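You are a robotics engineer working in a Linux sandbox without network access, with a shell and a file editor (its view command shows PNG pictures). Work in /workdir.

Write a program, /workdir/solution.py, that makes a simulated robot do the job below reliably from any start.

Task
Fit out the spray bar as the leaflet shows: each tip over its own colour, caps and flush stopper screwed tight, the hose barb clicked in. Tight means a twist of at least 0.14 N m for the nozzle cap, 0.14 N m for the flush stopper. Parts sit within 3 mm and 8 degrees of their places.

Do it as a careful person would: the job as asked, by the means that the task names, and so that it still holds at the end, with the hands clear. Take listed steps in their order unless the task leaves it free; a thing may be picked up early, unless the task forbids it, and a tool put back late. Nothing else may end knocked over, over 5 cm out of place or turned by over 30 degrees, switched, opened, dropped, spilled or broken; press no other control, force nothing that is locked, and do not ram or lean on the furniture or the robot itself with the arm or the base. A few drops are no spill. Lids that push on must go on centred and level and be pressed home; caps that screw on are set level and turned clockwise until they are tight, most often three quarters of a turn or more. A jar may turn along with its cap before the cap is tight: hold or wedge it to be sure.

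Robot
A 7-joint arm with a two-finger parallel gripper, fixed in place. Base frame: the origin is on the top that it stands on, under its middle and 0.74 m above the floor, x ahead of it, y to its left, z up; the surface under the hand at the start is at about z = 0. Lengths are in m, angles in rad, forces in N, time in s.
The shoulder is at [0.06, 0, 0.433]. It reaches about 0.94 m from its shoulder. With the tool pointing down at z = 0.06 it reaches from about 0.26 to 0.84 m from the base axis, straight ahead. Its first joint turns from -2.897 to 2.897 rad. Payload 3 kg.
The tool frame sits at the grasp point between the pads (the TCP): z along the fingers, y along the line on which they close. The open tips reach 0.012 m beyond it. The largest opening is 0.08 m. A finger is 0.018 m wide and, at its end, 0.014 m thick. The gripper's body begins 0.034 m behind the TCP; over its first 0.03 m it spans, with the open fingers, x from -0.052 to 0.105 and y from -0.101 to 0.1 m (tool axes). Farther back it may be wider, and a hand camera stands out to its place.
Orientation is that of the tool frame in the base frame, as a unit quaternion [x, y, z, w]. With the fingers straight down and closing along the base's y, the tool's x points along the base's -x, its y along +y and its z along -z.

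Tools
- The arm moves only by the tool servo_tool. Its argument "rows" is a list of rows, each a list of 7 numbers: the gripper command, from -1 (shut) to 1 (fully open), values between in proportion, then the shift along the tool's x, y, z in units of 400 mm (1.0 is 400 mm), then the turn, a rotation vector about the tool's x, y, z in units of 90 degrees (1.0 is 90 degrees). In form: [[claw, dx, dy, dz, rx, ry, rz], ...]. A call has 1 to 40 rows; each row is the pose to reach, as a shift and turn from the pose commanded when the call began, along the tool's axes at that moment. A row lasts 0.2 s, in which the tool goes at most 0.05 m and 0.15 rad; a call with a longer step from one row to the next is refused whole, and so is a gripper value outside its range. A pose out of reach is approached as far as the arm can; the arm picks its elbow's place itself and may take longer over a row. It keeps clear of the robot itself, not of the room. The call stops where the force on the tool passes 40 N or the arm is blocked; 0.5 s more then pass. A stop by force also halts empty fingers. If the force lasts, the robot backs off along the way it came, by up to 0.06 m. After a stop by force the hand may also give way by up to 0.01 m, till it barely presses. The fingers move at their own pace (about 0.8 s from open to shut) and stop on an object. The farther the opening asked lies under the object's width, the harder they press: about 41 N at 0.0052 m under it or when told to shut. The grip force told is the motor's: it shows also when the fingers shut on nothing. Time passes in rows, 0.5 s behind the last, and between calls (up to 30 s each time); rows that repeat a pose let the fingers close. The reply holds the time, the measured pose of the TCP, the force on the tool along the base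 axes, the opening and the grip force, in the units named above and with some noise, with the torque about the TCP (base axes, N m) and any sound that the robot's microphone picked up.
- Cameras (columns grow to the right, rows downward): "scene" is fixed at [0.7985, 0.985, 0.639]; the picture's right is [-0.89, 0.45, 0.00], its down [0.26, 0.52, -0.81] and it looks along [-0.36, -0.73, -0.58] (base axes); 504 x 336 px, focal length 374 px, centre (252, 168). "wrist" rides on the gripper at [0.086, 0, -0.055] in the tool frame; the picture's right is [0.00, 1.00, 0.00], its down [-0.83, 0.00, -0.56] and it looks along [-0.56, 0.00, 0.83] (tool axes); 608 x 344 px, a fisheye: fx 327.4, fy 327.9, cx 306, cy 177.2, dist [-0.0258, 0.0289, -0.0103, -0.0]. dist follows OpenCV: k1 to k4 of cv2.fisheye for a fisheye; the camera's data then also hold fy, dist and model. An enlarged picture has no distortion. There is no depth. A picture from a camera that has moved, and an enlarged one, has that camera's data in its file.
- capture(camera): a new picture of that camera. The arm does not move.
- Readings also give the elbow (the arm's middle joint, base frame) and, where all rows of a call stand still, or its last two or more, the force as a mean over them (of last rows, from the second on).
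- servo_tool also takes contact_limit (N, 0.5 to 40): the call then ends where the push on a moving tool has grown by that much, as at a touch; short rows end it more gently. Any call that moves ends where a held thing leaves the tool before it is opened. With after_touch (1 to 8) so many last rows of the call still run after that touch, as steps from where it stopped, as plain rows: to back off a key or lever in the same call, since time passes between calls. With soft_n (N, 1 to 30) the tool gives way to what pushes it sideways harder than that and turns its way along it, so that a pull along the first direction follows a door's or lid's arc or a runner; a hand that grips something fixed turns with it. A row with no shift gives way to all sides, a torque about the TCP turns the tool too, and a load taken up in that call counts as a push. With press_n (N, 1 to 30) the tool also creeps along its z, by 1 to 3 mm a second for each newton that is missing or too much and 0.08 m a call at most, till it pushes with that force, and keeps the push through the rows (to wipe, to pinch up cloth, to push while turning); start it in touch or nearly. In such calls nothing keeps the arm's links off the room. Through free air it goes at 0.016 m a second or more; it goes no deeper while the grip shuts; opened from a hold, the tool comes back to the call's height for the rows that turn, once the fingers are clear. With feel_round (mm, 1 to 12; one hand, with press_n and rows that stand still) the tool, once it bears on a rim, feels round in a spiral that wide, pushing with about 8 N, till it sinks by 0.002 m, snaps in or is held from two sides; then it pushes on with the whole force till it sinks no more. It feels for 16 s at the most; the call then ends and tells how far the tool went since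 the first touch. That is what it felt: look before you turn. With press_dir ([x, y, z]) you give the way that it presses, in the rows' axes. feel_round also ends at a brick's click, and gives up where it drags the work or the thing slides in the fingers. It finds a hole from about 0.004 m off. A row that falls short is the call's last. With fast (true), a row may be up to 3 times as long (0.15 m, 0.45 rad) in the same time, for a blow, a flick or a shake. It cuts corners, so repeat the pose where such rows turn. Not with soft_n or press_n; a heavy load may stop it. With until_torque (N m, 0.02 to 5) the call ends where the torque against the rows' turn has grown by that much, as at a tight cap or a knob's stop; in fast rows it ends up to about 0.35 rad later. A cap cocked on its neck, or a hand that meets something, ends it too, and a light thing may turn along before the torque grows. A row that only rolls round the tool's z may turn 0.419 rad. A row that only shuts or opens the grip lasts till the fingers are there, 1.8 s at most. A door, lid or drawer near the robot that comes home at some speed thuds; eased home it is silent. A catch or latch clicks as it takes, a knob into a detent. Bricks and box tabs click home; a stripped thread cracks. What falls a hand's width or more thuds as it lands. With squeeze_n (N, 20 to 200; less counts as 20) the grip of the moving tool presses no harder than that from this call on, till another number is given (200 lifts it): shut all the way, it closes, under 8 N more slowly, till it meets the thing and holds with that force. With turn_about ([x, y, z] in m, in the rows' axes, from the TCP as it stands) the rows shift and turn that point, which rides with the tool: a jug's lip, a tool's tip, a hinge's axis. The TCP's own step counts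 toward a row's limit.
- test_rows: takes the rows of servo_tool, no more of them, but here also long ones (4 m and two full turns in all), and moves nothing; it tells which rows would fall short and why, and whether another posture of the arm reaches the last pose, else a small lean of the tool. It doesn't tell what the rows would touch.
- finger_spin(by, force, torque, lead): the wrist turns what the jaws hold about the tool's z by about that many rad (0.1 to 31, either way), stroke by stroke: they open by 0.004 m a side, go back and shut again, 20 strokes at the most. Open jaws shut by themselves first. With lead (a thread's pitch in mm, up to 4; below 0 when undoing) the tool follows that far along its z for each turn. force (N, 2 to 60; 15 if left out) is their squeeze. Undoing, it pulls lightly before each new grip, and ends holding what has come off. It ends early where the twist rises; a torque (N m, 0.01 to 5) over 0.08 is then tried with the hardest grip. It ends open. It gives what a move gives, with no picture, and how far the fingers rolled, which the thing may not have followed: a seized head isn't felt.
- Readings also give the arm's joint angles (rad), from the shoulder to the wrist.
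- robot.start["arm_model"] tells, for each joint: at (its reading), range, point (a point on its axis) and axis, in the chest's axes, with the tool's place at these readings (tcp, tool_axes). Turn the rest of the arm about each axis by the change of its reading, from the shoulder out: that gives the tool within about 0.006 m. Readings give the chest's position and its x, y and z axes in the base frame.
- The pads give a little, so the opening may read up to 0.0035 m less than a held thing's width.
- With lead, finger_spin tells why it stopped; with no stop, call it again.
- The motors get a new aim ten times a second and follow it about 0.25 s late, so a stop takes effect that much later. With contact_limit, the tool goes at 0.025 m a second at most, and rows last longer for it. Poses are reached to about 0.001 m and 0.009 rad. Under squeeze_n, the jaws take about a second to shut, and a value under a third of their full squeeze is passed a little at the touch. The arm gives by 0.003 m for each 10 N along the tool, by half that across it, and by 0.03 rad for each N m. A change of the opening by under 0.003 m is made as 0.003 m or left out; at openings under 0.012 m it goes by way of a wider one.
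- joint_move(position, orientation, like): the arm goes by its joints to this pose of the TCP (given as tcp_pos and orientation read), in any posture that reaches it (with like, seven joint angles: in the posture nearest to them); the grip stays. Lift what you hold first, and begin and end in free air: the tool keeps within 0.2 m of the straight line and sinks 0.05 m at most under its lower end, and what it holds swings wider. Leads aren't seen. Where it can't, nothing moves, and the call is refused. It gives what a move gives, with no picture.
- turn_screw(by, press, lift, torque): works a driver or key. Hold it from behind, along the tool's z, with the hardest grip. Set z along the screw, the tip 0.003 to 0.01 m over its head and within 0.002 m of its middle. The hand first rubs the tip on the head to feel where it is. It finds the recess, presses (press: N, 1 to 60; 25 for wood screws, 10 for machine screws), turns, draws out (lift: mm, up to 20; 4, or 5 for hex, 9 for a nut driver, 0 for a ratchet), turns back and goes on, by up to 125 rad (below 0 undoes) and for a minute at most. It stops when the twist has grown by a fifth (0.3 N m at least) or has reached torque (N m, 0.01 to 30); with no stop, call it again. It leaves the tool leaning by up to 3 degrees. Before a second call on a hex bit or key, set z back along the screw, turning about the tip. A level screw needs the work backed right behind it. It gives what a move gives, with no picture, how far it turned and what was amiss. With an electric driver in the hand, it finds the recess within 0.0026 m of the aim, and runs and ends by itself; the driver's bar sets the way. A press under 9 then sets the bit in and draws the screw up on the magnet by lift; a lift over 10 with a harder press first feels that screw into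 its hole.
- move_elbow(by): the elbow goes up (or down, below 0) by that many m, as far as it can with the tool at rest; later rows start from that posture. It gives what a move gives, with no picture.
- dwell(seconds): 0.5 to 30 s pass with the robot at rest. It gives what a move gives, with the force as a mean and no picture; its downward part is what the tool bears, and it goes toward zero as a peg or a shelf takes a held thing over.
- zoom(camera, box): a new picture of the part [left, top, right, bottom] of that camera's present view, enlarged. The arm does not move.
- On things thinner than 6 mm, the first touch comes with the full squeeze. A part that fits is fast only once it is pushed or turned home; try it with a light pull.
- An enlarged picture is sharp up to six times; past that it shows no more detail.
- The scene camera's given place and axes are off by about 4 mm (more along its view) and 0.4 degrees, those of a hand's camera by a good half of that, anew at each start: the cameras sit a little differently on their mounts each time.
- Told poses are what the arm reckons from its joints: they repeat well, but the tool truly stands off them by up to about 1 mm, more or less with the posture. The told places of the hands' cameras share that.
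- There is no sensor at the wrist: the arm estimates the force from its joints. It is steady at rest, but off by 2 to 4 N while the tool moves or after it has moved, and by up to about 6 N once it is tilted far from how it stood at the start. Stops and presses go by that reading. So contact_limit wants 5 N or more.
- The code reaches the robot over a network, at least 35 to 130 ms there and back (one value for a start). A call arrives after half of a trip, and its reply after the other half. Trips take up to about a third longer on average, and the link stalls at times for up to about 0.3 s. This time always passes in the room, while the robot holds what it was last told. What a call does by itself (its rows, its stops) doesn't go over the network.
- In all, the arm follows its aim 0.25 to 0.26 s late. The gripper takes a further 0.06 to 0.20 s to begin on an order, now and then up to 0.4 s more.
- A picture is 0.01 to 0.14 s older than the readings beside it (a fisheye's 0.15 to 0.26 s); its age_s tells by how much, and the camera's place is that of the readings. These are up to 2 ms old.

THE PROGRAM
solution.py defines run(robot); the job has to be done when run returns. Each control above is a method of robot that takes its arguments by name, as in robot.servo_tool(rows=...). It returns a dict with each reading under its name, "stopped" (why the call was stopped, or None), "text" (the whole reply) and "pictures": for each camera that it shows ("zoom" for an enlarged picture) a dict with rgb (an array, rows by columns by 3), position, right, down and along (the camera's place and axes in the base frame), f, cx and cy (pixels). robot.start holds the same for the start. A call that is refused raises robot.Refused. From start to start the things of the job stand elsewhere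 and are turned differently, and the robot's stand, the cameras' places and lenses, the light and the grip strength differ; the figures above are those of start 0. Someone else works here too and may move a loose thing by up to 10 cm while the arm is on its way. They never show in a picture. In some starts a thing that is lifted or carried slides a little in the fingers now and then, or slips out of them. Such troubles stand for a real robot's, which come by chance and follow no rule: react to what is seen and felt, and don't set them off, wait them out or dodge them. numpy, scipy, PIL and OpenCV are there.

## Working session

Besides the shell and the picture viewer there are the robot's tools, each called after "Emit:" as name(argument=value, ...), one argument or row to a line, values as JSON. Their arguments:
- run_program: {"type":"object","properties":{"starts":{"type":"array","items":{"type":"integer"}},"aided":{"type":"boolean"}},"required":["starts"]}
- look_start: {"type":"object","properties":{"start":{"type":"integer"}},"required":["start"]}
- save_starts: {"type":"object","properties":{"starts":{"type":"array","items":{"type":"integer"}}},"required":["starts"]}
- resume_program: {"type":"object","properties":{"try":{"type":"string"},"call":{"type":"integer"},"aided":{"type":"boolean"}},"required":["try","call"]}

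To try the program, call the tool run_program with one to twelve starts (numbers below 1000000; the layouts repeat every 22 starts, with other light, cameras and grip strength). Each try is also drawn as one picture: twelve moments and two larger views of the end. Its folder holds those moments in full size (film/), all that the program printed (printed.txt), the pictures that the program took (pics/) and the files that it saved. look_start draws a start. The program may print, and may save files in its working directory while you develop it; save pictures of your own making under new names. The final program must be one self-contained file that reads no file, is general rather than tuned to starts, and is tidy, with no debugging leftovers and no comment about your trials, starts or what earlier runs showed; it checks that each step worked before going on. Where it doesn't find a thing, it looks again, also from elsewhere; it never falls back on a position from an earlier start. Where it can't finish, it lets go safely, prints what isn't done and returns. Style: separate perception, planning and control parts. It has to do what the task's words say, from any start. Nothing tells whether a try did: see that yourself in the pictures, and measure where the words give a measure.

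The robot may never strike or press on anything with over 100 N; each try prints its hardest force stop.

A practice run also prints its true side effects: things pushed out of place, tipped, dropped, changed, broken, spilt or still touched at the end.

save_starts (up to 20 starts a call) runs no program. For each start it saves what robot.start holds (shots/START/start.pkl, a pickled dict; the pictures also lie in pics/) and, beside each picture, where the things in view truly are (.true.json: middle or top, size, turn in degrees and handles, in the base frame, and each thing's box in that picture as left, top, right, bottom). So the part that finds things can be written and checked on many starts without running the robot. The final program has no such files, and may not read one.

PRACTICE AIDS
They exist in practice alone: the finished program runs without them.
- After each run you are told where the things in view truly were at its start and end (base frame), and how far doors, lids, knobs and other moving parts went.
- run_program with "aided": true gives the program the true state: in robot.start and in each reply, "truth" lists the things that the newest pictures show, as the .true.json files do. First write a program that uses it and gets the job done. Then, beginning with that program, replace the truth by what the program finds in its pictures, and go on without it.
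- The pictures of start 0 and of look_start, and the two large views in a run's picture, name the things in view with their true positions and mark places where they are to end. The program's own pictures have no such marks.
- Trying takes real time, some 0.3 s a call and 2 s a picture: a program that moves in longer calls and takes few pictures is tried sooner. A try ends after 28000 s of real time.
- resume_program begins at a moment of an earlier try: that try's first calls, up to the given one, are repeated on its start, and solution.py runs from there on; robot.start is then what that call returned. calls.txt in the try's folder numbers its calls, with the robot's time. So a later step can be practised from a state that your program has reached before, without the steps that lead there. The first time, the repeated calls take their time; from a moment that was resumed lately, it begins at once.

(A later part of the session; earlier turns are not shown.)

```bash
cd /workdir && cat src/d_find.py
```

```text
@dataclass(eq=False)
class Bar:
    pose: Pose
    paints: dict             # each nozzle's knob colour

    def mouth(self, port, depth=0.0):
        """The point on a port's axis, so many mm under its rim."""
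        return self.pose.apply(np.array([port.along, 0, port.top - depth]) * MM)

    @property
    def solids(self):
        return [(piece, self.pose) for piece in BAR]

    @property
    def level(self):
        return self.pose.p[2]


def from_above(views, points, image_of, hiding=()):
    """The mean of what the views show at the points, and whether any of them shows it."""
    total, count = 0.0, 0.0
    for view in views:
        seen = (~view.cover(view.fingers + list(hiding), 3)).astype(np.float32)
        pixels = view.project(points)
        total, count = total + sample(image_of(view) * seen, pixels), count + sample(seen, pixels)
    return (total / np.maximum(count, 0.5)).astype(np.float32), count > 0.5


def level_grid(middle, half, cell):
    ticks = np.arange(-round(half / cell), round(half / cell) + 1) * cell
    return middle + np.stack([*np.meshgrid(ticks, ticks), np.zeros((len(ticks),) * 2)], -1)


def find_bar(views):
    """Finds the long dark body with three coloured knobs on one side, to about a centimetre."""
    cell, paints = 4 * MM, [paint for paint in HUES if paint in TIPS]
    grid, local = level_grid(np.array([0, 0, 0.04]), 1.1, cell), level_grid(np.zeros(3), 0.24, cell)
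    dark, _ = from_above(views, grid, lambda v: v.evidence("dark"))
    colour, _ = from_above(views, grid, lambda v: np.max([v.evidence(paint) for paint in paints], axis=0))
    best = (0.0, None)
    for angle in np.radians(np.arange(0, 360, 2)):
        x, y, _ = np.moveaxis(local @ turn(angle * UP), -1, 0)
        body = (np.abs(x) < 0.2) & (np.abs(y) < 0.012)
        beside = ((np.abs(x) < 0.235) & (np.abs(np.abs(y) - 0.03) < 0.01)
                  | (np.abs(np.abs(x) - 0.225) < 0.012) & (np.abs(y) < 0.02))
        knobs = np.any([np.hypot(x - p.along * MM, y - KNOB[1]) < 0.007 for p in NOZZLES], axis=0)
        score = (cv2.filter2D(dark, -1, body / body.sum() - beside / beside.sum())
                 + cv2.filter2D(colour, -1, 0.5 * knobs / knobs.sum()))
        _, top, _, (u, v) = cv2.minMaxLoc(score)
        if top > best[0]:
            best = (top, Pose(grid[v, u] * [1, 1, 0], turn(angle * UP)))
    return Bar(best[1], {}) if best[0] > 0.75 else None


def read_knob(views, bar, port):
    patch = level_grid(bar.pose.apply(KNOB + [port.along * MM, 0, 0.008]), 0.008, MM)
    shares = {paint: from_above(views, patch, lambda v: v.evidence(paint))[0].mean() for paint in TIPS}
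    paint = max(shares, key=shares.get)
    return paint if shares[paint] > 0.25 else None


@dataclass(eq=False)
class Sighting:
    """A port's bore as seen from one posture of the arm: its middle in the camera's axes."""
    port: Port
    view: View
    posture: np.ndarray
    place: np.ndarray


def find_bore(view, bar, port, reach):
    """The middle of an empty port's black disc (camera's axes), if that shows within reach of where it should be."""
    middle, circle = bar.mouth(port, CHAMFER), ring(port.bore * MM, 0, 72)
    grid = level_grid(middle, reach + 10 * MM, 0.25 * MM)
    radius = np.linalg.norm(level_grid(np.zeros(3), 9 * MM, 0.25 * MM), axis=-1) / MM - port.bore
    disc, rim = radius < 0, (radius > 0.3) & (radius < 2.5)
    light = np.minimum(sample(view.tone[..., 2], view.project(grid)), -0.9)
    _, contrast, _, (u, v) = cv2.minMaxLoc(cv2.filter2D(light, -1, rim / rim.sum() - disc / disc.sum()))
    middle, scale = grid[v, u], view.scale(middle)
    for span in (1.2 * MM, 0.6 * MM, 0.4 * MM):
        pixels = view.project(middle + circle)
        along = unit(np.roll(pixels, -1, 0) - np.roll(pixels, 1, 0))
        normals = along[:, ::-1] * [1, -1]
        normals *= np.sign(np.sum(normals * (pixels - pixels.mean(0))))
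        offsets, clear = find_edges(view, "bore", pixels, normals, span * scale)
        J = np.column_stack([normals, np.sum(normals * (pixels - pixels.mean(0)), axis=1)]) * clear[:, None]
        move = least_squares(lambda m: J @ m - offsets * clear, np.zeros(3), loss="cauchy", f_scale=0.1 * MM * scale).x
        distance = np.linalg.norm(middle - view.camera.p) / (1 + move[2])
        middle = view.camera.p + distance * view.rays(view.project(middle) + move[:2])
    agreed = np.mean((clear > 0.5) & (np.abs(J @ move - offsets * clear) < 0.25 * MM * scale))
    return view.camera.local(middle) if contrast > 0.2 and agreed > 0.5 else None


def find_pads(view):
    """The pads' edges that a view shows clearly.

    Each is given as a point on it (tool's frame) and the plane through it and the camera (camera's axes).
    """
    marks = []
    for side, edge in itertools.product((1, -1), PAD_EDGES):
        points = (np.linspace(*edge, 12) + [0, view.gap / 2, 0]) * [1, side, 1]
        pixels = view.project(view.tool.apply(points))
        normal = side * unit(pixels[-1] - pixels[0])[::-1] * [1, -1]
        scale = view.scale(view.tool.apply(points[5]))
        offsets, clear = find_edges(view, "black", pixels, np.tile(normal, (12, 1)), 1.5 * MM * scale)
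        if view.holds(pixels, 12).all() and clear.mean() > 0.9 and offsets.std() < 0.15 * MM * scale:
            rays = view.rays(pixels[[0, -1]] + np.median(offsets) * normal) @ view.camera.R
            marks.append((points.mean(0), unit(np.cross(*rays))))
    return marks


def calibrate(eye, kinematics, bar, sightings, marks):
    """Finds the camera's true seat on the hand, the errors of the joints' readings and the bar's place, all together.

    Returns these, and how far each sighting disagrees with them.
    """
    def unpack(x):
        pose = Pose(bar.pose.p * [1, 1, 0] + x[13:16], turn(x[16] * UP) @ bar.pose.R)
        return eye.told @ Pose(x[:3], turn(x[3:6])), x[6:13], Bar(pose, bar.paints)

    def misfit(x):
        mount, offsets, trial = unpack(x)
        errors = [x / spread, [mount.local(point) @ plane / (0.1 * MM) for point, plane in marks]]
        for s, error in zip(sightings, kinematics.errors([s.posture for s in sightings], offsets)):
            place = (error @ s.view.tool @ mount).local(trial.mouth(s.port, CHAMFER))
            errors.append((place[:2] / place[2] - s.place[:2] / s.place[2]) * place[2] / (0.15 * MM))
        return np.concatenate(errors)

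    spread = np.array([2.5 * MM, 2.5 * MM, 4 * MM, 0.004, 0.004, 0.004,      # the camera's seat
                       0.001, 0.001, 0.001, 0.001, 0.002, 0.002, 0.002,      # the joints
                       0.05, 0.05, 0.3 * MM, 0.2])                           # the bar
    solution = least_squares(misfit, np.zeros(len(spread)), x_scale=spread, loss="soft_l1", f_scale=2.5)
    offs = solution.fun[len(spread) + len(marks):].reshape(-1, 2) * 0.15 * MM
    return *unpack(solution.x), np.linalg.norm(offs, axis=1)


def find_leaflet(views, bar):
    """The leaflet stands on the table and faces the bar. Finds the pose that covers its paper best."""
    def probes(border):
        half, side = LEAFLET_WIDTH / 2, np.array([1.0, 0, 0])
        lower = np.linspace(-half + border, half - border, 16)[:, None] * side
        flank = np.linspace(0.1, 0.9, 8)[:, None] * LEAFLET_SLOPE
        inner = [lower + border * unit(LEAFLET_SLOPE)] + [flank + s * (half - border) * side for s in (-1, 1)]
        outer = [lower + [0, border, 0]] + [flank + s * (half + border) * side for s in (-1, 1)]
        return np.vstack(inner + outer), np.repeat([1.0, -1.0], 32)

    def best_of(places, angles, border):
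        points, signs = probes(border)
        scores = np.zeros((len(angles), len(places)))
        for view in views:
            vote = (view.evidence("paper") - view.evidence("table")) * ~view.cover(view.fingers)
            vote = cv2.GaussianBlur(vote, (0, 0), 0.3 * border * view.scale(bar.pose.p))
            for score, angle in zip(scores, angles):
                score += sample(vote, view.project(places[:, None] + points @ turn(angle * UP).T)) @ signs
        a, p = np.unravel_index(np.argmax(scores), scores.shape)
        return scores[a, p], places[p], angles[a]

    places = level_grid(bar.pose.p, 0.45, 0.02).reshape(-1, 3)
    facing = [(places[(bar.pose.p - places) @ flat(angle + np.pi / 2) > 0.05], [angle])
              for angle in np.radians(np.arange(0, 360, 8))]
    score, place, angle = max((best_of(*choice, 0.025) for choice in facing), key=lambda found: found[0])
    for step in (6 * MM, 2 * MM):
        places, angles = level_grid(place, 4 * step, step).reshape(-1, 3), angle + 3 * step * np.arange(-4, 5)
        score, place, angle = best_of(places, angles, 3 * MM + step)
    return Pose(place, turn(angle * UP)) if score > 20 else None


def find_rack(views, bar, rack):
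    """The pose in which the rack's plate covers a grey patch on the table best, or None.

    If the pictures bear out its drawn place beside the bar, that is the more exact.
    """
    size, pose = np.array(rack.size) * MM / 2, Pose(bar.pose.p + PLATE * UP, bar.pose.R)
    for reach, cell, border in ((0.5, 3 * MM, 9 * MM), (0.11, 0.5 * MM, 2 * MM)):
        grid = pose.apply(level_grid(np.zeros(3), reach, cell))
        vote, _ = from_above(views, grid, lambda view: 1 - 2 * soft((view.tone[..., 1] + 0.13) / 0.13),
                             STAND + bar.solids)
        beyond = (np.abs(level_grid(np.zeros(3), size.max() + border, cell)[..., :2]) - size).max(-1)
        weights = np.where(np.abs(beyond) < border, -np.clip(2 * beyond / cell, -1, 1), 0)
        scores = cv2.filter2D(vote, -1, weights / np.abs(weights).sum(), borderType=cv2.BORDER_CONSTANT)
        _, score, _, (u, v) = cv2.minMaxLoc(scores)
        if score < 0.2:
            return None
        pose = Pose(grid[v, u], pose.R)
    seen, drawn = pose.shifted(-PLATE * UP), Pose(bar.pose.apply(np.append(rack.place, 0) * MM), pose.R)
    return drawn if seen.gap_to(drawn)[0] < 4 * MM else seen


def fit_firmly(views, thing, firm, loose, **options):
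    """Fits with the firm spread, unless the loose one explains the pictures clearly better."""
    first = fit(views, thing, firm, **options)
    second = fit(views, thing, loose, **options) if first.match < 0.9 else first
    return second if second.match > first.match + 0.08 else first


def crossing(views, points):
    """Where the views' lines of sight through the points meet, and by how much they miss each other."""
    origins = np.array([view.camera.p for view in views])
    across = np.array([np.eye(3) - np.outer(ray, ray) for ray in unit(np.array(points) - origins)])
    point = np.linalg.solve(across.sum(0) + 1e-3 * np.eye(3),
                            np.einsum("nij,nj->i", across, origins) + 1e-3 * points[0])
    return point, np.linalg.norm(np.einsum("nij,nj->ni", across, point - origins), axis=1).max()


def looming(solids, level):
    """The solids that may hide a part at that level. It shows in front of lower ones, and of the racks."""
    return [(piece, pose) for piece, pose in solids
            if pose.apply(piece.points)[:, 2].max() > level + 2 * MM
            and not any(piece in rack.pieces for rack in RACKS)]


def identify(views, kind, place, others, reach, rests=None):
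    """The likeliest way in which a part of the kind lies within reach of the place."""
    hidden = [view.cover(looming(others, place[2]), 0.8 * MM * view.scale(place)) for view in views]
    found = []
    for rest in rests or kind.rests:
        guesses = [search(view, kind, resting_poses(kind, rest, place), reach, mask)
                   for view, mask in zip(views, hidden)]
        guess = max(guesses, key=lambda thing: thing.match)
        if guess.match > 0.3:
            middle, miss = crossing(views, [thing.middle for thing in guesses])
            if miss < 2.5 * MM and min(thing.match for thing in guesses) > 0.3:
                guess = Thing(kind, guess.pose.shifted(middle - guess.middle), guess.match)
            firm, loose = ((4 * MM, 4 * MM, 4 * MM, tilt, tilt, 0.2) for tilt in (0.005, 0.08))
            thing = fit_firmly(views, guess, firm, loose, others=others)
            usual = 1.0 if rest == kind.rests[0] else 0.92
            found.append(Thing(kind, thing.pose,
                               np.sqrt(thing.match * guess.match) * usual * marks_agree(views, thing)))
    return max(found, key=lambda thing: thing.match, default=None)


def marks_agree(views, thing):
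    """A cap's outline is the same either way up; its closed end shows a small dark hole in a plain face."""
    if thing.kind is not CAP or abs(thing.pose.axis[2]) < 0.8:
        return 1.0
    height = 20 * MM if thing.pose.axis[2] > 0 else 0
    circles = [thing.pose.apply(ring(radius * MM, height)) for radius in (5, 9.5, 13.4)]
    hole, face, rim = (np.mean([np.median(sample(view.tone[..., 2], view.project(circle))) for view in views])
                       for circle in circles)
    closed = face - hole > 0.15 and abs(face - rim) < 0.15
    return 1.0 if closed == (height > 0) else 0.7


def brass_or_yellow(patch):
    """The two share their hue; over a whole patch of tones, brass is the redder."""
    red, yellow, _ = np.median(patch, axis=0)
    return "brass" if red - 0.1 * yellow > 0.07 else "yellow"


def spot(view, kind, level, others, rests):
    """All parts of the kind that a view shows in one of these rests, clear of the known solids."""
    hidden = view.cover(looming(others, level) + view.fingers,
                        1.5 * MM * view.scale(view.on_level(view.frame / 2, level)) + 1)
    mask = (view.evidence(kind.paint) > 0.5) & ~hidden
    count, labels, stats, middles = cv2.connectedComponentsWithStats(mask.astype(np.uint8))
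    things = []
    for label in sorted(range(1, count), key=lambda label: -stats[label, cv2.CC_STAT_AREA]):
        place = view.on_level(middles[label], level + min(kind.centre[2], 0.01)) * [1, 1, 0] + level * UP
        share = stats[label, cv2.CC_STAT_AREA] / (kind.size * view.scale(place)) ** 2
        if not 0.25 < share < 6:
            continue
        if kind.paint in ("brass", "yellow") and kind.paint != brass_or_yellow(view.tone[labels == label]):
            continue
        thing = identify([view], kind, place, others, 0.8 * kind.size + 6 * MM, rests)
        if thing and thing.match > 0.4 and all(np.linalg.norm(thing.middle - t.middle) > kind.size for t in things):
            things.append(thing)
    return things


def visible_share(view, thing, others):
    """How much of a thing's outline the view can show."""
    return len(outline(view, thing, others)[0]) * 0.7 * MM / (4.5 * thing.kind.size)


def is_gone(view, thing, others):
    """Whether the view has a clear sight of a thing's place, and shows none of its paint there."""
    pixels = view.project(thing.pose.apply(thing.kind.points))
    if view.camera.local(thing.middle)[2] < 0.05 or not view.holds(pixels).all():
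        return False
    painted = view.cover([(piece, pose) for piece, pose in thing.solids if piece.paint])
    shown = painted & ~view.cover(looming(others, thing.floor) + view.fingers, 2)
    return shown.sum() > 0.5 * painted.sum() and view.evidence(thing.kind.paint)[shown].mean() < 0.1


def paint_agrees(view, thing, others):
    """How well the pixels in a thing's paint agree with those where it should show among the others, within 2 mm."""
    cell = 0.3 * MM * view.scale(thing.middle)
    pixels = view.project(thing.middle) + cell * np.stack(np.meshgrid(*[np.arange(-80, 81)] * 2), -1)
    rays, solids = view.rays(pixels[7:-7, 7:-7]).reshape(-1, 3), thing.solids + list(others) + view.fingers
    entries = np.array([piece.entry(pose.local(view.camera.p), rays @ pose.R) for piece, pose in solids])
    painted = np.array([piece.paint == thing.kind.paint for piece, _ in solids])
    expected = (painted[entries.argmin(0)] & np.isfinite(entries.min(0))).reshape(147, 147).astype(np.float32)
    seen = (sample(view.evidence(thing.kind.paint), pixels) > 0.5).astype(np.float32)
    both = cv2.matchTemplate(seen, expected, cv2.TM_CCORR).max()
    return both / max(expected.sum() + seen.sum() - both, 1)


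def fit_in_hand(view, load):
    """Where a held part truly sits in the fingers, given where it was thought to; it may have slid or swung."""
    axes, thing = view.tool.R, Thing(load.kind, view.tool @ load.pose)
    if load.kind is SEAL:
        tight = (0.15 * MM, 0.3 * MM, 1.5 * MM, 0.04, 0.008, 0.03)
        loose = (0.3 * MM, 0.4 * MM, 2.5 * MM, 0.25, 0.1, 0.05)
    else:
        tight = (0.4 * MM, 0.3 * MM, 0.3 * MM, 0.02, 0.008, 0.03)
        loose = (1.5 * MM, 0.4 * MM, 1.5 * MM, 0.03, 0.1, 0.05)
    best = firm = fit([view], thing, tight, axes, reach=2.5 * MM)
    swings, slides = (0, -0.2, 0.2, -0.45, 0.45), (0, -4 * MM, 4 * MM)
    for tries, (swing, x, z) in enumerate(itertools.product(swings, slides, slides)):
        if best.match > (0.72 if tries else 0.9):
            break
        start = thing.pose.turned(swing * axes[:, 1], view.tool.apply([0, 0, 0.006])).shifted(axes @ [x, 0, z])
        other = fit([view], Thing(load.kind, start), loose, axes, reach=2.5 * MM)
        clearly_better = other.match > max(best.match + 0.08, min(0.75, firm.match + 0.25))
        if clearly_better and other.match * len(outline(view, other, ())[0]) > 22:
            best = other
    return in_hand(best, view.tool) if best.match > 0.5 else load


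def in_hand(thing, tool):
    return Thing(thing.kind, tool.inverse() @ thing.pose, thing.match)


def squared(load):
    """A part that lies nearly square to the pads is set quite square by them."""
    axis = load.pose.axis
    if abs(axis[1]) > 0.15:
        return load
    return Thing(load.kind, load.pose.turned(np.cross(axis, unit(axis * [1, 0, 1])), np.array([0, 0, 0.006])))


def seal_state(view, seal, site, port):
    """Whether the blue of the strainer shows the seal "flat" or "askew" on it, or "missing"; None if it is unclear."""
    strainer, = site.on(port)
    body = [(piece, pose) for piece, pose in site.bar.solids
            if np.linalg.norm(pose.apply(piece.points.mean(0)) - seal.middle) < 0.06]
    hanging = [seal.pose.turned(0.5 * flat(angle), seal.middle).shifted(3.9 * MM * UP)
               for angle in np.radians(np.arange(0, 360, 45))]
    scores = {"flat": paint_agrees(view, strainer, body + seal.solids),
              "askew": max(paint_agrees(view, strainer, body + Thing(SEAL, pose).solids) for pose in hanging) - 0.05,
              "missing": paint_agrees(view, strainer, body) + 0.03}
    state = max(scores, key=scores.get)
    return state if scores[state] > 0.4 else None


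def sits_right(view, thing, site):
    """The part as the view shows it, if it sits level where it should; else None."""
    spread, seen = (0.4 * MM, 0.4 * MM, 2 * MM, 0.03, 0.03, 0.15), Thing(thing.kind, thing.pose, 0.0)
    for spin in np.radians((0, 20, -20, 40, -40, 60, -60, 80, -80) if thing.kind.winged else (0,)):
        if seen.match < 0.8:
            other = fit([view], Thing(thing.kind, thing.pose.turned(spin * UP)), spread,
                        others=site.fixtures, reach=2.5 * MM)
            seen = max(seen, other, key=lambda found: found.match)
    off, tilt = seen.pose.p - thing.pose.p, angle_between(seen.pose.axis, UP)
    if seen.match > 0.55 and np.hypot(*off[:2]) < 2 * MM and abs(off[2]) < 2 * MM and tilt < 0.1:
        return Thing(thing.kind, Pose(thing.pose.p, turn(heading(seen.pose.R[:, 0]) * UP)), seen.match)
    return None


REACH = 1.02                 # parts farther than this from the base axis are of no use


class Site:
    """What is known of the workplace so far."""

    def __init__(self):
        self.bar, self.leaflet, self.racks = None, None, {}
        self.loose, self.fitted = [], []
        self.unchecked = {}      # for a port, the part on top of it that isn't yet known to be home
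        self.misses = []         # the tool's poses in grasps that failed

    @property
    def furniture(self):
        return STAND + self.bar.solids + [(piece, pose) for rack, pose in self.racks.items() for piece in rack.pieces]

    @property
    def fixtures(self):
        """The solids that stay where they are, and may hide a loose part."""
        leaflet = [(LEAFLET, self.leaflet)] if self.leaflet else []
        return self.furniture + leaflet + [solid for thing in self.fitted for solid in thing.solids]

    def on(self, port):
        """The parts that are fitted on a port."""
        return [thing for thing in self.fitted if np.linalg.norm((thing.middle - self.bar.mouth(port))[:2]) < 0.01]

    def floors(self, thing):
        """The heights at which a part may rest where it is: the table's, and a rack's within its reach."""
        near = any(np.all(np.abs(pose.local(thing.middle)[:2]) < np.array(rack.size) * MM / 2 + thing.kind.size)
                   for rack, pose in self.racks.items())
        return self.bar.level + np.array([0] + [PLATE] * near + [SHOULDER] * (near and thing.kind is SEAL))

    def around(self, thing):
        """The solids near a thing, without its own."""
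        near = [other for other in self.loose
                if other is not thing and np.linalg.norm(other.middle - thing.middle) < 0.1]
        return self.fixtures + [solid for other in near for solid in other.solids]

    def distrust(self):
        """Counts the parts that lie loosely on top of the nozzles as unchecked again."""
        for port in NOZZLES:
            parts = self.on(port)
            if parts and parts[-1].kind is not CAP and port not in self.unchecked:
                self.fitted.remove(self.unchecked.setdefault(port, parts[-1]))

    def seat(self, kind, port, home=False):
        return Pose(self.bar.mouth(port, port.top - kind.heights[1 + home]), np.eye(3))

    def note(self, thing):
        """Adds a part, in place of those that were seen there before."""
        same = [other for other in self.loose
                if np.linalg.norm((other.middle - thing.middle)[:2]) < max(other.kind.size, thing.kind.size)]
        if all(other.kind is thing.kind or other.match < thing.match for other in same):
            self.loose = [other for other in self.loose if other not in same] + [thing]

    def take_in(self, view, missing=None):
        """Notes the parts that a view shows, and forgets those that it shows to be gone.

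        Dark nooks look much like a seal on edge, so such a one is looked for only while a seal is missing.
        """
        self.loose = [thing for thing in self.loose if not is_gone(view, thing, self.around(thing))]
        for kind in KINDS:
            rests = kind.rests[:1] if kind is SEAL and kind is not missing else kind.rests
            for thing in spot(view, kind, self.bar.level + (0.01 if kind is SEAL else 0.002), self.fixtures, rests):
                if thing.match > (0.7 if kind is SEAL else 0.55) and np.hypot(*thing.middle[:2]) < REACH:
                    self.note(thing)

    def forget(self, thing):
        self.loose = [other for other in self.loose if other is not thing]
```

```bash
cd /workdir && cat src/f_plan.py
```

```text
FINGER_SKIN = skin(FINGER, 6 * MM)
HAND_SKIN = np.vstack([skin(piece, 17 * MM) for piece in HAND])
WRIST_BALLS = np.array([[0, 0, -130, 47], [0, -60, -135, 35],
                        [0, 0, -170, 52], [0, 0, -210, 56], [0, 0, -250, 52]]) * MM
FAR = 0.03
HIGH = 0.17                  # from this height on, a joint move may stray as far as it can without touching the bar


def hand_balls(gap, load=None):
    """The hand at that opening, and what it holds, as balls in the tool's frame: x, y, z and radius."""
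    finger = FINGER_SKIN + [0, gap / 2, 0]
    parts = [(finger, 0), (finger * [1, -1, 1], 0), (HAND_SKIN, 3 * MM)]
    if load is not None:
        parts.append((load.pose.apply(load.kind.points[::4]), 0))
    return np.vstack([np.column_stack([points, np.full(len(points), radius)]) for points, radius in parts]
                     + [WRIST_BALLS])


class Room:
    """What the hand and the arm have to keep clear of: the table at its level, and solids with their padding."""

    def __init__(self, level, solids, padded=()):
        self.level, self.lumps = level, []
        for (piece, pose), padding in [(s, 0.0) for s in (BERTH, *solids)] + [(s, 0.012) for s in padded]:
            points, normals = pose.apply(piece.points), piece.planes[:, :3] @ pose.R.T
            self.lumps.append((points.min(0) - padding, points.max(0) + padding,
                               normals, piece.planes[:, 3] - normals @ pose.p - padding))

    def distance(self, points, radii, berth=True):
        """The least gap between the solids and each row of balls, up to FAR."""
        gaps = np.full(points.shape[:2], FAR)
        reach = radii + FAR
        low, high = (points - reach[:, None]).min(1), (points + reach[:, None]).max(1)
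        for lump_low, lump_high, normals, offsets in self.lumps[0 if berth else 1:]:
            rows = np.flatnonzero(np.all((high > lump_low) & (low < lump_high), axis=1))
            row, ball = np.nonzero(points[rows, :, 2] - reach < lump_high[2])
            near = points[rows[row], ball]
            keep = np.all((near + reach[ball, None] > lump_low) & (near - reach[ball, None] < lump_high), axis=1)
            at = rows[row[keep]], ball[keep]
            gaps[at] = np.minimum(gaps[at], (near[keep] @ normals.T + offsets).max(1) - radii[at[1]])
        return gaps.min(1)

    def hand_gaps(self, p, R, balls):
        """For each tool pose: the gap to the solids and the gap to the table."""
        gaps, heights = np.empty((2, len(p)))
        for batch in (slice(first, first + 128) for first in range(0, len(p), 128)):
            points = p[batch, None] + balls[:, :3] @ R[batch].transpose(0, 2, 1)
            gaps[batch] = self.distance(points, balls[:, 3])
            heights[batch] = (points[..., 2] - balls[:, 3]).min(1) - self.level
        return gaps, heights

    def arm_gaps(self, points, axes):
        """For each posture: the gap between the wrist or forearm and anything else."""
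        wrist, elbow, side = points[:, 5], points[:, 3], axes[:, 5]
        balls = np.stack([wrist + share * (elbow - wrist) + s * side
                          for share, half in ((0, 0.065), (0.2, 0.055), (0.45, 0.045)) for s in (-half, 0, half)], 1)
        radii = np.full(balls.shape[1], 0.06)
        return np.minimum(self.distance(balls, radii, berth=False), (balls[..., 2] - radii).min(1) - self.level)

    def in_sight(self, origin, targets):
        """The share of the targets that no solid hides from the origin."""
        points = origin + np.linspace(0.15, 0.985, 60)[:, None] * (np.atleast_2d(targets) - origin)[:, None]
        return float(np.mean(self.distance(points, np.zeros(60), berth=False) > 0))


@dataclass(eq=False)
class Way:
    """A way in from free air to a working pose, in straight stretches."""
    poses: list              # the first lies in free air, the last is the working pose
    gap: float               # the fingers' opening on the way
    cost: float
    note: object = None
    posture: np.ndarray = None

    def steps(self, length=8 * MM):
        counts = [int(np.ceil(a.gap_to(b)[0] / length)) for a, b in zip(self.poses, self.poses[1:])]
        return [Pose(a.p + k / n * (b.p - a.p), b.R) for a, b, n in zip(self.poses, self.poses[1:], counts)
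                for k in range(n)] + self.poses[-1:]


def crowding(gaps, wanted=8 * MM):
    return 3 * np.maximum(0, 1 - gaps / wanted) ** 2


def within_finger(x, z):
    """How far a point lies within the finger's outline, as seen along the line on which it closes."""
    return np.minimum(0.009 - np.abs(x), 0.012 - z)


def pad_seat(hold, axis, up, height):
    """Where on the pads (x, z of the tool) a hold's middle should lie, and how firm that is (0 to 1).

    axis and up are the part's axis and the vertical in the tool's axes; height is the hold's above the floor.
    """
    middle, length = np.mean(hold.span) * MM, np.ptp(hold.span) * MM
    seats = np.stack(np.meshgrid(np.arange(-9, 9.1, 0.5), [0], np.arange(-3, 12.1, 0.5)), -1).reshape(-1, 3) * MM
    tips = FINGER.points[FINGER.points[:, 2] > -0.01] * [1, 0, 1]
    along, above = (tips[None] - seats[:, None]) @ axis + middle, (tips[None] - seats[:, None]) @ up + height
    allowed = (along.min(1) >= hold.lowest * MM) & (above.min(1) > 0.8 * MM)
    x, _, z = np.moveaxis(seats[:, None] + np.linspace(-0.5, 0.5, 7)[:, None] * length * axis, -1, 0)
    inside = np.minimum(within_finger(x, z), z + 0.005)
    firmness = np.clip(inside / min(3 * MM, length / 2), 0, 1).mean(1) * allowed
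    best = np.argmax(firmness - np.linalg.norm(seats - [0, 0, 0.006], axis=1))
    return seats[best], firmness[best]


def closing_lines(thing, hold):
    """The level directions along which the pads may close on a part, each with a cost."""
    axis = thing.pose.axis
    if hold.across:
        spin, leeway = hold.across
        offsets = np.arange(-leeway, leeway + 1, 8)
        lines = [(thing.pose.R @ flat(np.radians(spin + offset)), 0.6 * (offset / max(leeway, 1)) ** 2)
                 for offset in offsets]
    elif abs(axis[2]) > 0.9:
        lines = [(flat(angle), 0.0) for angle in np.radians(np.arange(0, 180, 10))]
    else:
        lines = [(unit(np.cross(axis, UP)), 0.0)]
    return [(sign * flat(heading(way)), cost + 10 * way[2] ** 2)
            for way, cost in lines if abs(way[2]) < 0.35 for sign in (1, -1)]


def grasp_poses(thing):
    """Every tool pose that takes the part by one of its holds, with the width held and a cost."""
    standing = thing.standing
    pitches = (0, -12, -24, -36, -46, 12, 24) if standing else range(-48, 31, 6)
    lean = 4 if thing.kind is SEAL and not thing.perched else 20
    seats = {}
    for rank, hold in enumerate(thing.kind.holds):
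        middle = thing.pose.apply(UP * np.mean(hold.span) * MM)
        height = middle[2] - thing.floor + (8 * MM if thing.perched else 0.5 * MM if thing.kind is SEAL else 0)
        for (across, extra), pitch in itertools.product(closing_lines(thing, hold), pitches):
            R = tool_axes(heading(across) - np.pi / 2, np.radians(pitch))
            key = rank, *np.round(thing.pose.axis @ R, 1), pitch
            if key not in seats:
                seats[key] = pad_seat(hold, thing.pose.axis @ R, R[2], height)
            seat, firmness = seats[key]
            if firmness > 0.15:
                cost = extra + 2 * rank + 2.5 * (1 - firmness) + (abs(pitch) / lean if standing else (pitch / 50) ** 2)
                yield Pose(middle - R @ seat, R), hold.width * MM, cost


def pinch_poses(thing):
    """Tool poses that pinch the part anywhere between two opposite bulges, with the width held and a cost."""
    points = thing.pose.apply(thing.kind.skin)
    first = heading(thing.pose.R[:, 0] if thing.standing else thing.pose.axis)
    for yaw, pitch in itertools.product(first + np.radians(np.arange(0, 360, 10)), (0, -16, -32, -46, 14, 28)):
        R = tool_axes(yaw, np.radians(pitch))
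        tips = thing.floor - (FINGER.points @ R[2]).min()
        places = np.array([thing.middle * [1, 1, 0] + ahead * MM * flat(yaw) + (tips + above * MM) * UP
                           for ahead in np.arange(-22.5, 23, 2.5) for above in (1, 4, 7, 11)])
        x, y, z = np.moveaxis((points @ R)[None] - (places @ R)[:, None], -1, 0)
        depth = within_finger(x, z)
        reach, contact, firmness = [], [], []
        for side in (y, -y):
            reach.append(np.where(depth > -0.8 * MM, side, -np.inf).max(1))
            touching = (side > reach[-1][:, None] - 0.5 * MM) & (depth > 0) & (z > -0.005)
            firmness.append(np.where(touching, depth, 0).max(1))
            contact.append([np.sum(c * touching, 1) / np.maximum(touching.sum(1), 1) for c in (x, z)])
        firmness, width = np.minimum(*firmness), np.maximum(reach[0] + reach[1], MM)
        askew = np.linalg.norm(np.subtract(*contact), axis=0) / width
        costs = 8 * askew + 2.5 * np.maximum(0, 1 - firmness / (5 * MM)) + abs(pitch) / 40
        for k in np.flatnonzero((firmness > 1.8 * MM) & (askew < 0.35) & (width > 4.5 * MM)):
            yield Pose(places[k] + R[:, 1] * (reach[0][k] - reach[1][k]) / 2, R), round(width[k] / MM) * MM, costs[k]


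def pressing_poses(thing):
    """Tool poses in which a fingertip, or both shut, bear on a crest of the part, with the opening and a cost."""
    points = thing.pose.apply(thing.kind.skin)
    near = cKDTree(points[:, :2]).query_ball_point(points[:, :2], 3 * MM)
    crests, spots = points[points[:, 2] > np.array([points[k, 2].max() for k in near]) - 0.5 * MM], []
    for crest in crests[np.argsort(np.linalg.norm((crests - thing.middle)[:, :2], axis=1) - 3 * crests[:, 2])]:
        if all(np.linalg.norm((crest - spot)[:2]) > 6 * MM for spot in spots):
            spots.append(crest)
    openings = (0, 0), (0, -8), (0, 8), (34, -21), (34, 21)      # and where across the hand the touch comes (mm)
    for yaw, pitch in itertools.product(range(0, 360, 15), (0, -15, 15, -30, 30, -45, -57)):
        R = tool_axes(np.radians(yaw), np.radians(pitch))
        for crest, x, (gap, y) in itertools.product(spots, (9 * np.sign(pitch),) if pitch else (0, -6, 6), openings):
            pose = Pose(crest - R @ [x * MM, y * MM, FINGER.points[:, 2].max()], R)
            local = pose.local(points)
            beside = np.abs(np.abs(local[:, 1]) - (gap / 2 + 7) * MM) > 8 * MM
            if np.all(beside | (within_finger(local[:, 0], local[:, 2]) < 0.5 * MM)):
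                off_middle = np.linalg.norm((crest - thing.middle)[:2])
                yield pose, gap * MM, abs(pitch) / 10 + (y != 0) + (abs(x) == 6) + 250 * off_middle


def restings(load):
    """Axes within the hand's lean in which a held part can be let go so that it lies still; the best first."""
    kind, pitches = load.kind, np.radians(np.arange(-48, 33, 2))
    choices = np.array([tool_axes(0, pitch) for pitch in pitches]) @ load.pose.R
    spins = np.array([turn(spin * UP) for spin in np.radians(np.arange(0, 360, 180 if kind.winged else 4))])
    found = []
    for rest in kind.rests:
        misfits = np.arccos(np.clip(choices[:, 2] @ (spins @ kind.rest_axes(rest)[2]).T, -1, 1)).min(1)
        k = np.argmin(misfits + 0.05 * np.abs(pitches))
        found.append((max(misfits[k], 0.35), rest[0] == 180, abs(pitches[k]), k))
    return [choices[k] for misfit, *_, k in sorted(found) if misfit == min(found)[0]]


def lifting_poses(thing):
    """Tool poses that take the part in any way; if it is upside down, best so that it can be laid on its side."""
    stuck = {}
    for pose, width, cost in itertools.chain(grasp_poses(thing), pinch_poses(thing)):
        key = pose.R.tobytes()
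        if key not in stuck:
            stuck[key] = thing.pose.axis[2] < -0.8 and restings(in_hand(thing, pose))[0][2, 2] < -0.8
        yield pose, width, cost + 10 * stuck[key]


class Planner:
    """Chooses viewpoints, grasps, placings and routes in a room."""

    def __init__(self, kinematics, room, posture, misses):
        self.kinematics, self.room, self.posture, self.misses = kinematics, room, posture, misses

    def sift(self, ways, load=None, least=1.2 * MM):
        """Yields those of the ways that the arm can go, roughly the cheapest first."""
        if ways:
            spare = np.minimum(*(self.kinematics.spare_reach(*stacked([way.poses[k] for way in ways]))
                                 for k in (0, -1)))
            ways = list(itertools.compress(ways, spare > 0))
        for gap in {way.gap for way in ways}:
            group, balls = [way for way in ways if way.gap == gap], hand_balls(gap)
            poses = list({way.poses[-1]: None for way in group})
            gaps, heights = self.room.hand_gaps(*stacked(poses), balls)
            costs = dict(itertools.compress(zip(poses, crowding(gaps)), (gaps > least) & (heights > 0)))
            for way in group:
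                way.cost += costs.get(way.poses[-1], np.inf)
        ways, served = sorted((way for way in ways if way.cost < np.inf), key=lambda way: way.cost), set()
        while ways := [way for way in ways if way.poses[-1] not in served]:
            batch, ways = ways[:40], ways[40:]
            inner, reached = self.kinematics.inverse([way.poses[-1] for way in batch],
                                                     free=lambda q: self._arm_gaps(q) > 0)
            outer, entered = self.kinematics.inverse([way.poses[0] for way in batch], inner)
            gaps = np.minimum(self._arm_gaps(inner), self._arm_gaps(outer))
            costs = (np.maximum(self.kinematics.strain(inner), self.kinematics.strain(outer)) + crowding(gaps, 0.02)
                     + 0.12 * np.abs(outer - self.posture).max(1) + 0.5 * np.abs(outer - inner).max(1))
            for way, posture, cost in zip(batch, outer, costs):
                way.posture, way.cost = posture, way.cost + cost
            for way in sorted(itertools.compress(batch, reached & entered & (gaps > 0)), key=lambda way: way.cost):
                if way.poses[-1] not in served and self._free(way, load(way) if load else None, least):
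                    served.add(way.poses[-1])
                    yield way
            served.update(way.poses[-1] for way in itertools.compress(batch, ~reached))

    def _arm_gaps(self, q):
        return self.room.arm_gaps(*self.kinematics.forward(q)[2:])

    def _free(self, way, load, least):
        p, R = stacked(way.steps())
        gaps = self.room.hand_gaps(p, R, hand_balls(way.gap))[0]
        if load is not None:
            points = p[:, None] + load.pose.apply(load.kind.points[::2]) @ R.transpose(0, 2, 1)
            carried = self.room.distance(points, np.zeros(points.shape[1]))
            if carried.min() < min(carried[-1] - 0.5 * MM, least):
                return False
        return gaps.min() > least and gaps[0] > 6 * MM

    def viewpoints(self, eye, target, distance, tilt, gap, unlike=(), aside=0.0, rolls=(0,), leeway=25):
        """Poses that show the target about tilt degrees off the vertical, from other sides than the rays in unlike.

        The target comes aside degrees under the picture's middle; the camera is rolled by one of the rolls.
        """
        way = eye.told.R @ [0, np.sin(np.radians(aside)), np.cos(np.radians(aside))]
        slant = np.degrees(angle_between(way, UP))
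        probes = target + np.vstack([ring(8 * MM, 0, 6), [0, 0, 0]]) + 3 * MM * UP
        ways = []
        choices = itertools.product(range(0, 360, 20), (0, -0.5, 0.5, 1, 1.6), (1, 0.8, 1.3), rolls)
        for yaw, more, farther, roll in choices:
            R = tool_axes(np.radians(yaw), np.radians(tilt + more * leeway - slant)) @ turn(np.radians(roll) * way)
            ray = R @ way
            camera = target - farther * distance * ray
            alike = sum(max(0, 1 - angle_between(ray, other) / 0.8) for other in unlike)
            cost = abs(more) + 3 * abs(np.log(farther)) + 3 * alike
            ways.append(Way([Pose(camera - R @ eye.told.p, R)], gap, cost, camera))
        for way in ways:
            way.cost += np.inf if way.poses[0].p[2] < self.room.level + 0.06 else 0
        found = itertools.islice(self.sift(ways, least=0.015), 30)
        return sorted(found, key=lambda way: way.cost + 5 * (1 - self.room.in_sight(way.note, probes)))

    def grasps(self, thing, poses):
        """Ways to the poses, with the width held as their note: from above, along the fingers or low from the side."""
        ways = []
        for pose, width, cost in () if thing.kind is SEAL and not thing.standing else poses:
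            cost += self._distrust(pose)
            side = unit(np.cross(pose.R[:, 1], UP))
            tracks = [([0.06 * UP], 0), ([0.06 * UP - 0.035 * pose.axis, -0.035 * pose.axis], 0.6)]
            tracks += [([0.06 * UP + s * side, 0.003 * UP + s * side, 0.002 * UP], 1.2) for s in (-0.035, 0.035)]
            for (play, narrow), (track, awkward) in itertools.product(((12 * MM, 0), (5 * MM, 0.8)), tracks):
                ways.append(Way([pose.shifted(shift) for shift in track] + [pose],
                                width + play, cost + narrow + awkward, width))
        return self.sift(ways, lambda way: in_hand(thing, way.poses[-1]))

    def _distrust(self, pose):
        """A cost for poses like those that have failed."""
        return sum(4 * (pose.R[:, 1] @ miss.R[:, 1]) ** 8 * max(0, 1 - angle_between(pose.axis, miss.axis) / 0.6)
                   for miss in self.misses if np.linalg.norm(pose.p - miss.p) < 0.015)

    def placings(self, load, width, seat, step=15, drop=7 * MM):
        """Ways that set the held part down in the seat's pose, turned about the vertical as suits the arm.

        Where the fingers can't go all the way down, the way ends a little higher and the part is to drop.
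        """
        middle = seat.apply(load.kind.centre)
        goals = [seat.turned(spin * UP, middle) for spin in np.radians(np.arange(0, 360, step))]
        poses = [goal @ load.pose.inverse() for goal in goals]
        (p, R), rises = stacked(poses), np.arange(0, drop + 0.1 * MM, 0.5 * MM)
        clear = np.array([np.minimum(*self.room.hand_gaps(p + rise * UP, R, hand_balls(width))) > 0.6 * MM
                          for rise in rises])
        ways = [Way([pose.shifted((rise + 0.045) * UP), pose.shifted(rise * UP)], width + 8 * MM,
                    100 * rise + angle_between(pose.axis, -UP) ** 2, goal)
                for pose, goal, rise, possible in zip(poses, goals, rises[clear.argmax(0)], clear.any(0)) if possible]
        return self.sift(ways, least=0.3 * MM)

    def transfers(self, thing, seat):
        """Yields the grasps from which a part can be brought to its seat, roughly the cheapest first."""
        grasps, placings = itertools.islice(self.grasps(thing, grasp_poses(thing)), 64), {}
        while batch := list(itertools.islice(grasps, 8)):
            for grasp in batch:
                load = in_hand(thing, grasp.poses[-1])
                key = grasp.note, *np.round(load.pose.axis, 1)
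                if key not in placings:
                    placings[key] = next(self.placings(load, grasp.note, seat), None)
                grasp.cost += placings[key].cost if placings[key] else np.inf
            yield from sorted((grasp for grasp in batch if grasp.cost < np.inf), key=lambda grasp: grasp.cost)

    def stagings(self, load, width, places, seat):
        """Yields ways to lay the held part down at one of the places, first so that it can go on to the seat."""
        spare = []
        for place, R in itertools.product(places, restings(load)):
            for way in itertools.islice(self.placings(load, width, load.kind.resting(place, R), 45, 14 * MM), 4):
                if len(spare) < 24 and not next(self.transfers(Thing(load.kind, way.note), seat), None):
                    spare.append(way)
                elif len(spare) < 24:
                    yield way
        yield from spare

    def drags(self, thing):
        """Ways to press the fingertips on a part and draw it into the open, if they can over no plate's edge."""
        points = thing.pose.apply(thing.kind.skin)
        pulls = [length * flat(angle) for length in (0.03, 0.055) for angle in np.radians(np.arange(0, 360, 15))]
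        costs = []
        for pull in pulls:
            track = np.linspace(0, 1, 12)[:, None, None] * pull
            gaps = self.room.distance(points + (track + 2 * MM * UP), np.zeros(len(points)))
            borne = self.room.distance([*thing.middle[:2], thing.floor - 3 * MM] + 1.3 * track, np.zeros(1)) < 0
            rolling = np.linalg.norm(np.cross(thing.pose.axis, unit(pull))) * (4 if thing.kind is SEAL else 1)
            scraping = max(0, min(gaps[0], MM) - gaps.min()) / MM
            costs.append(crowding(gaps[-1], FAR) + 2 * scraping + 8 * (borne.all() != borne.any()) + rolling)
        ways = []
        for (touch, gap, cost), k in itertools.product(pressing_poses(thing), np.argsort(costs)[:5]):
            track = pulls[k] + 0.05 * UP, pulls[k] + 3 * MM * UP, 3 * MM * UP
            ways.append(Way([*map(touch.shifted, track), touch], gap, cost + costs[k] + self._distrust(touch)))
        return self.sift(ways)

    def pats(self, seal):
        """Ways to bring the fingertips down on a seal, either side of the strainer's stem."""
        top = seal.pose.p + (2 * SEAL.centre[2] + FINGER.points[:, 2].max() + 1.5 * MM) * UP
        poses = [Pose(top, tool_axes(yaw)) for yaw in np.radians(np.arange(0, 360, 22.5))]
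        ways = [Way([pose.shifted(0.03 * UP), pose], 11 * MM, self._distrust(pose)) for pose in poses]
        return self.sift(ways, least=0)

    def route(self, goal, gap, load=None):
        """Legs that lead to the goal posture along straight, free lines of the joints; None if there are none.

        A leg is the posture at its end, and whether the tool is to be steered there rather than swung by a joint move.
        """
        balls, ends = hand_balls(gap, load), np.array([self.posture, goal])
        end_gaps, end_heights = self._posture_gaps(ends, balls)

        def free(postures):
            away = np.abs(postures[:, None] - ends).max(2)
            gaps, heights = self._posture_gaps(postures, balls)
            return ((gaps >= np.minimum(0.012, (end_gaps - 1.5 * MM + 0.03 * away).min(1)))
                    & (heights >= np.minimum(0.04, (end_heights - 2 * MM + 0.03 * away).min(1))))

        nodes, known = ends, {}
        for source in (self._stopovers, self._detours):
            more = source(ends)
            nodes = np.vstack([nodes, more[free(more)] if len(more) else more])
            if chain := self._search(nodes, free, known):
                return [leg for a, b in zip(chain, chain[1:]) for leg in self._legs(nodes[a], nodes[b])]
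        return None

    def _manners(self, q):
        """For each two postures: whether their line runs low, and whether steering leads to about its end."""
        heights = self.kinematics.forward((q[:, None] + q).reshape(-1, 7) / 2)[0][:, 2].reshape(len(q), -1)
        low = np.diag(heights) < HIGH
        idle = np.abs(np.sum((q[:, None] - q) * self.kinematics.idle_motion(q), axis=-1))
        return low[:, None] | low | (heights < HIGH - 0.01), np.maximum(idle, idle.T) < 0.35

    def _search(self, nodes, free, known):
        """The best chain of free lines from the first node to the second. Lines are tested only as needed."""
        lengths, (low, steerable) = np.abs(nodes[:, None] - nodes).max(2), self._manners(nodes)
        heights = self.kinematics.forward(nodes)[0][:, 2]
        costs = lengths + 0.8 + 10 * (low & ~steerable) + 15 * np.maximum(0, heights - 0.2)
        while len(known) < 150:
            for (a, b), passable in known.items():
                costs[a, b] = costs[a, b] if passable else np.inf
            before = dijkstra(costs, indices=0, return_predecessors=True)[1]
            if before[1] < 0:
                break
            chain = [1]
            while chain[0]:
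                chain.insert(0, before[chain[0]])
            for a, b in zip(chain, chain[1:]):
                if (a, b) not in known:
                    known[a, b] = free(np.linspace(nodes[a], nodes[b], int(lengths[a, b] / 0.03) + 4)).all()
                if not known[a, b]:
                    break
            else:
                return chain
        return None

    def _detours(self, ends):
        """Postures strewn about the ends and between them."""
        chance = np.random.default_rng(0)
        shares = np.clip(chance.uniform(-0.5, 1.5, (120, 1)), 0, 1)
        postures = ends[0] + shares * (ends[1] - ends[0]) + chance.normal([0, -0.2, 0, -0.2, 0, 0, 0], 0.3, (120, 7))
        return np.clip(postures, self.kinematics.low + 0.1, self.kinematics.high - 0.1)

    def _stopovers(self, ends):
        """Postures over either end, and upright ones between and beside them."""
        p, R = self.kinematics.forward(ends)[:2]
        lifted = [(Pose(p[k] + rise * UP, R[k]), ends[k]) for k in (0, 1)
                  for rise in (0.04, max(HIGH + 2 * MM - p[k, 2], 0.08), 0.24)]
        for share, height in itertools.product((0, 0.33, 0.67, 1), (0.2, 0.38)):
            seed = ends[0] + share * (ends[1] - ends[0])
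            place, axes = (x[0] for x in self.kinematics.forward(seed)[:2])
            upright = tool_axes(heading(np.cross(axes[:, 1], UP)))
            for reach in (np.clip(np.hypot(*place[:2]), 0.36, 0.7), 0.42):
                lifted.append((Pose(reach * flat(heading(place)) + height * UP, upright), seed))
        q, ok = self.kinematics.inverse([pose for pose, _ in lifted], np.array([seed for _, seed in lifted]))
        return q[ok]

    def _posture_gaps(self, q, balls):
        p, R, points, axes = self.kinematics.forward(q)
        gaps, heights = self.room.hand_gaps(p, R, balls)
        return np.minimum(gaps, self.room.arm_gaps(points, axes)), heights

    def _legs(self, a, b):
        """A low line is steered if it can be, else cut into short joint moves.

        Others are cut till the tool goes fairly straight.
        """
        low, steerable = (manner[0, 1] for manner in self._manners(np.array([a, b])))
        if low and steerable:
            return [(b, True)]
        if low:
            return [(q, False) for q in np.linspace(a, b, int(np.abs(b - a).max() / 0.6) + 2)[1:]]
        p = self.kinematics.forward(np.linspace(a, b, 20))[0]
        stray = np.linalg.norm(p - np.linspace(p[0], p[-1], len(p)), axis=1).max()
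        if stray < 0.14 and p[:, 2].min() > min(p[[0, -1], 2]) - 0.03:
            return [(b, False)]
        return self._legs(a, (a + b) / 2) + self._legs((a + b) / 2, b)


def room_of(site, without=None):
    """The room as far as it is known. Before the bar is found, anything may stand about up to 0.29 m high."""
    if site.bar is None:
        return Room(0.29, STAND)
    things = [thing for thing in (*site.loose, *site.fitted, *site.unchecked.values()) if thing is not without]
    padded = [(piece, site.bar.pose) for piece in BEYOND] + ([(LEAFLET, site.leaflet)] if site.leaflet else [])
    return Room(site.bar.level, site.furniture + [solid for thing in things for solid in thing.solids], padded)


def free_places(site, views, near):
    """Places on bare table, within easy reach and well clear of everything, the handiest first."""
    grid = level_grid(site.bar.pose.p, 0.5, 0.005)
    bare, seen = from_above(views, grid, lambda view: view.evidence("table"))
    room = ndimage.distance_transform_edt(seen & (bare > 0.5)) * 0.005
    places, room = grid[::4, ::4].reshape(-1, 3), room[::4, ::4].ravel()
    x, y, _ = site.bar.pose.local(places).T
    apart = np.min([np.linalg.norm(places - thing.middle, axis=1) for thing in site.loose]
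                   + [np.full(len(places), 0.13)], axis=0)
    costs = (np.linalg.norm(places - near, axis=1) + 3 * np.maximum(0, np.abs(np.hypot(*places[:, :2].T) - 0.52) - 0.1)
             + 8 * np.maximum(0, 0.14 - np.hypot(np.maximum(0, np.abs(x) - 0.2), y)) + 3 * (0.13 - apart)
             + 8 * np.maximum(0, 0.06 - room) + 2 * np.maximum(0, -y - 0.05))
    return places[[k for k in np.argsort(costs) if room[k] > 0.03 and apart[k] > 0.05]]
```

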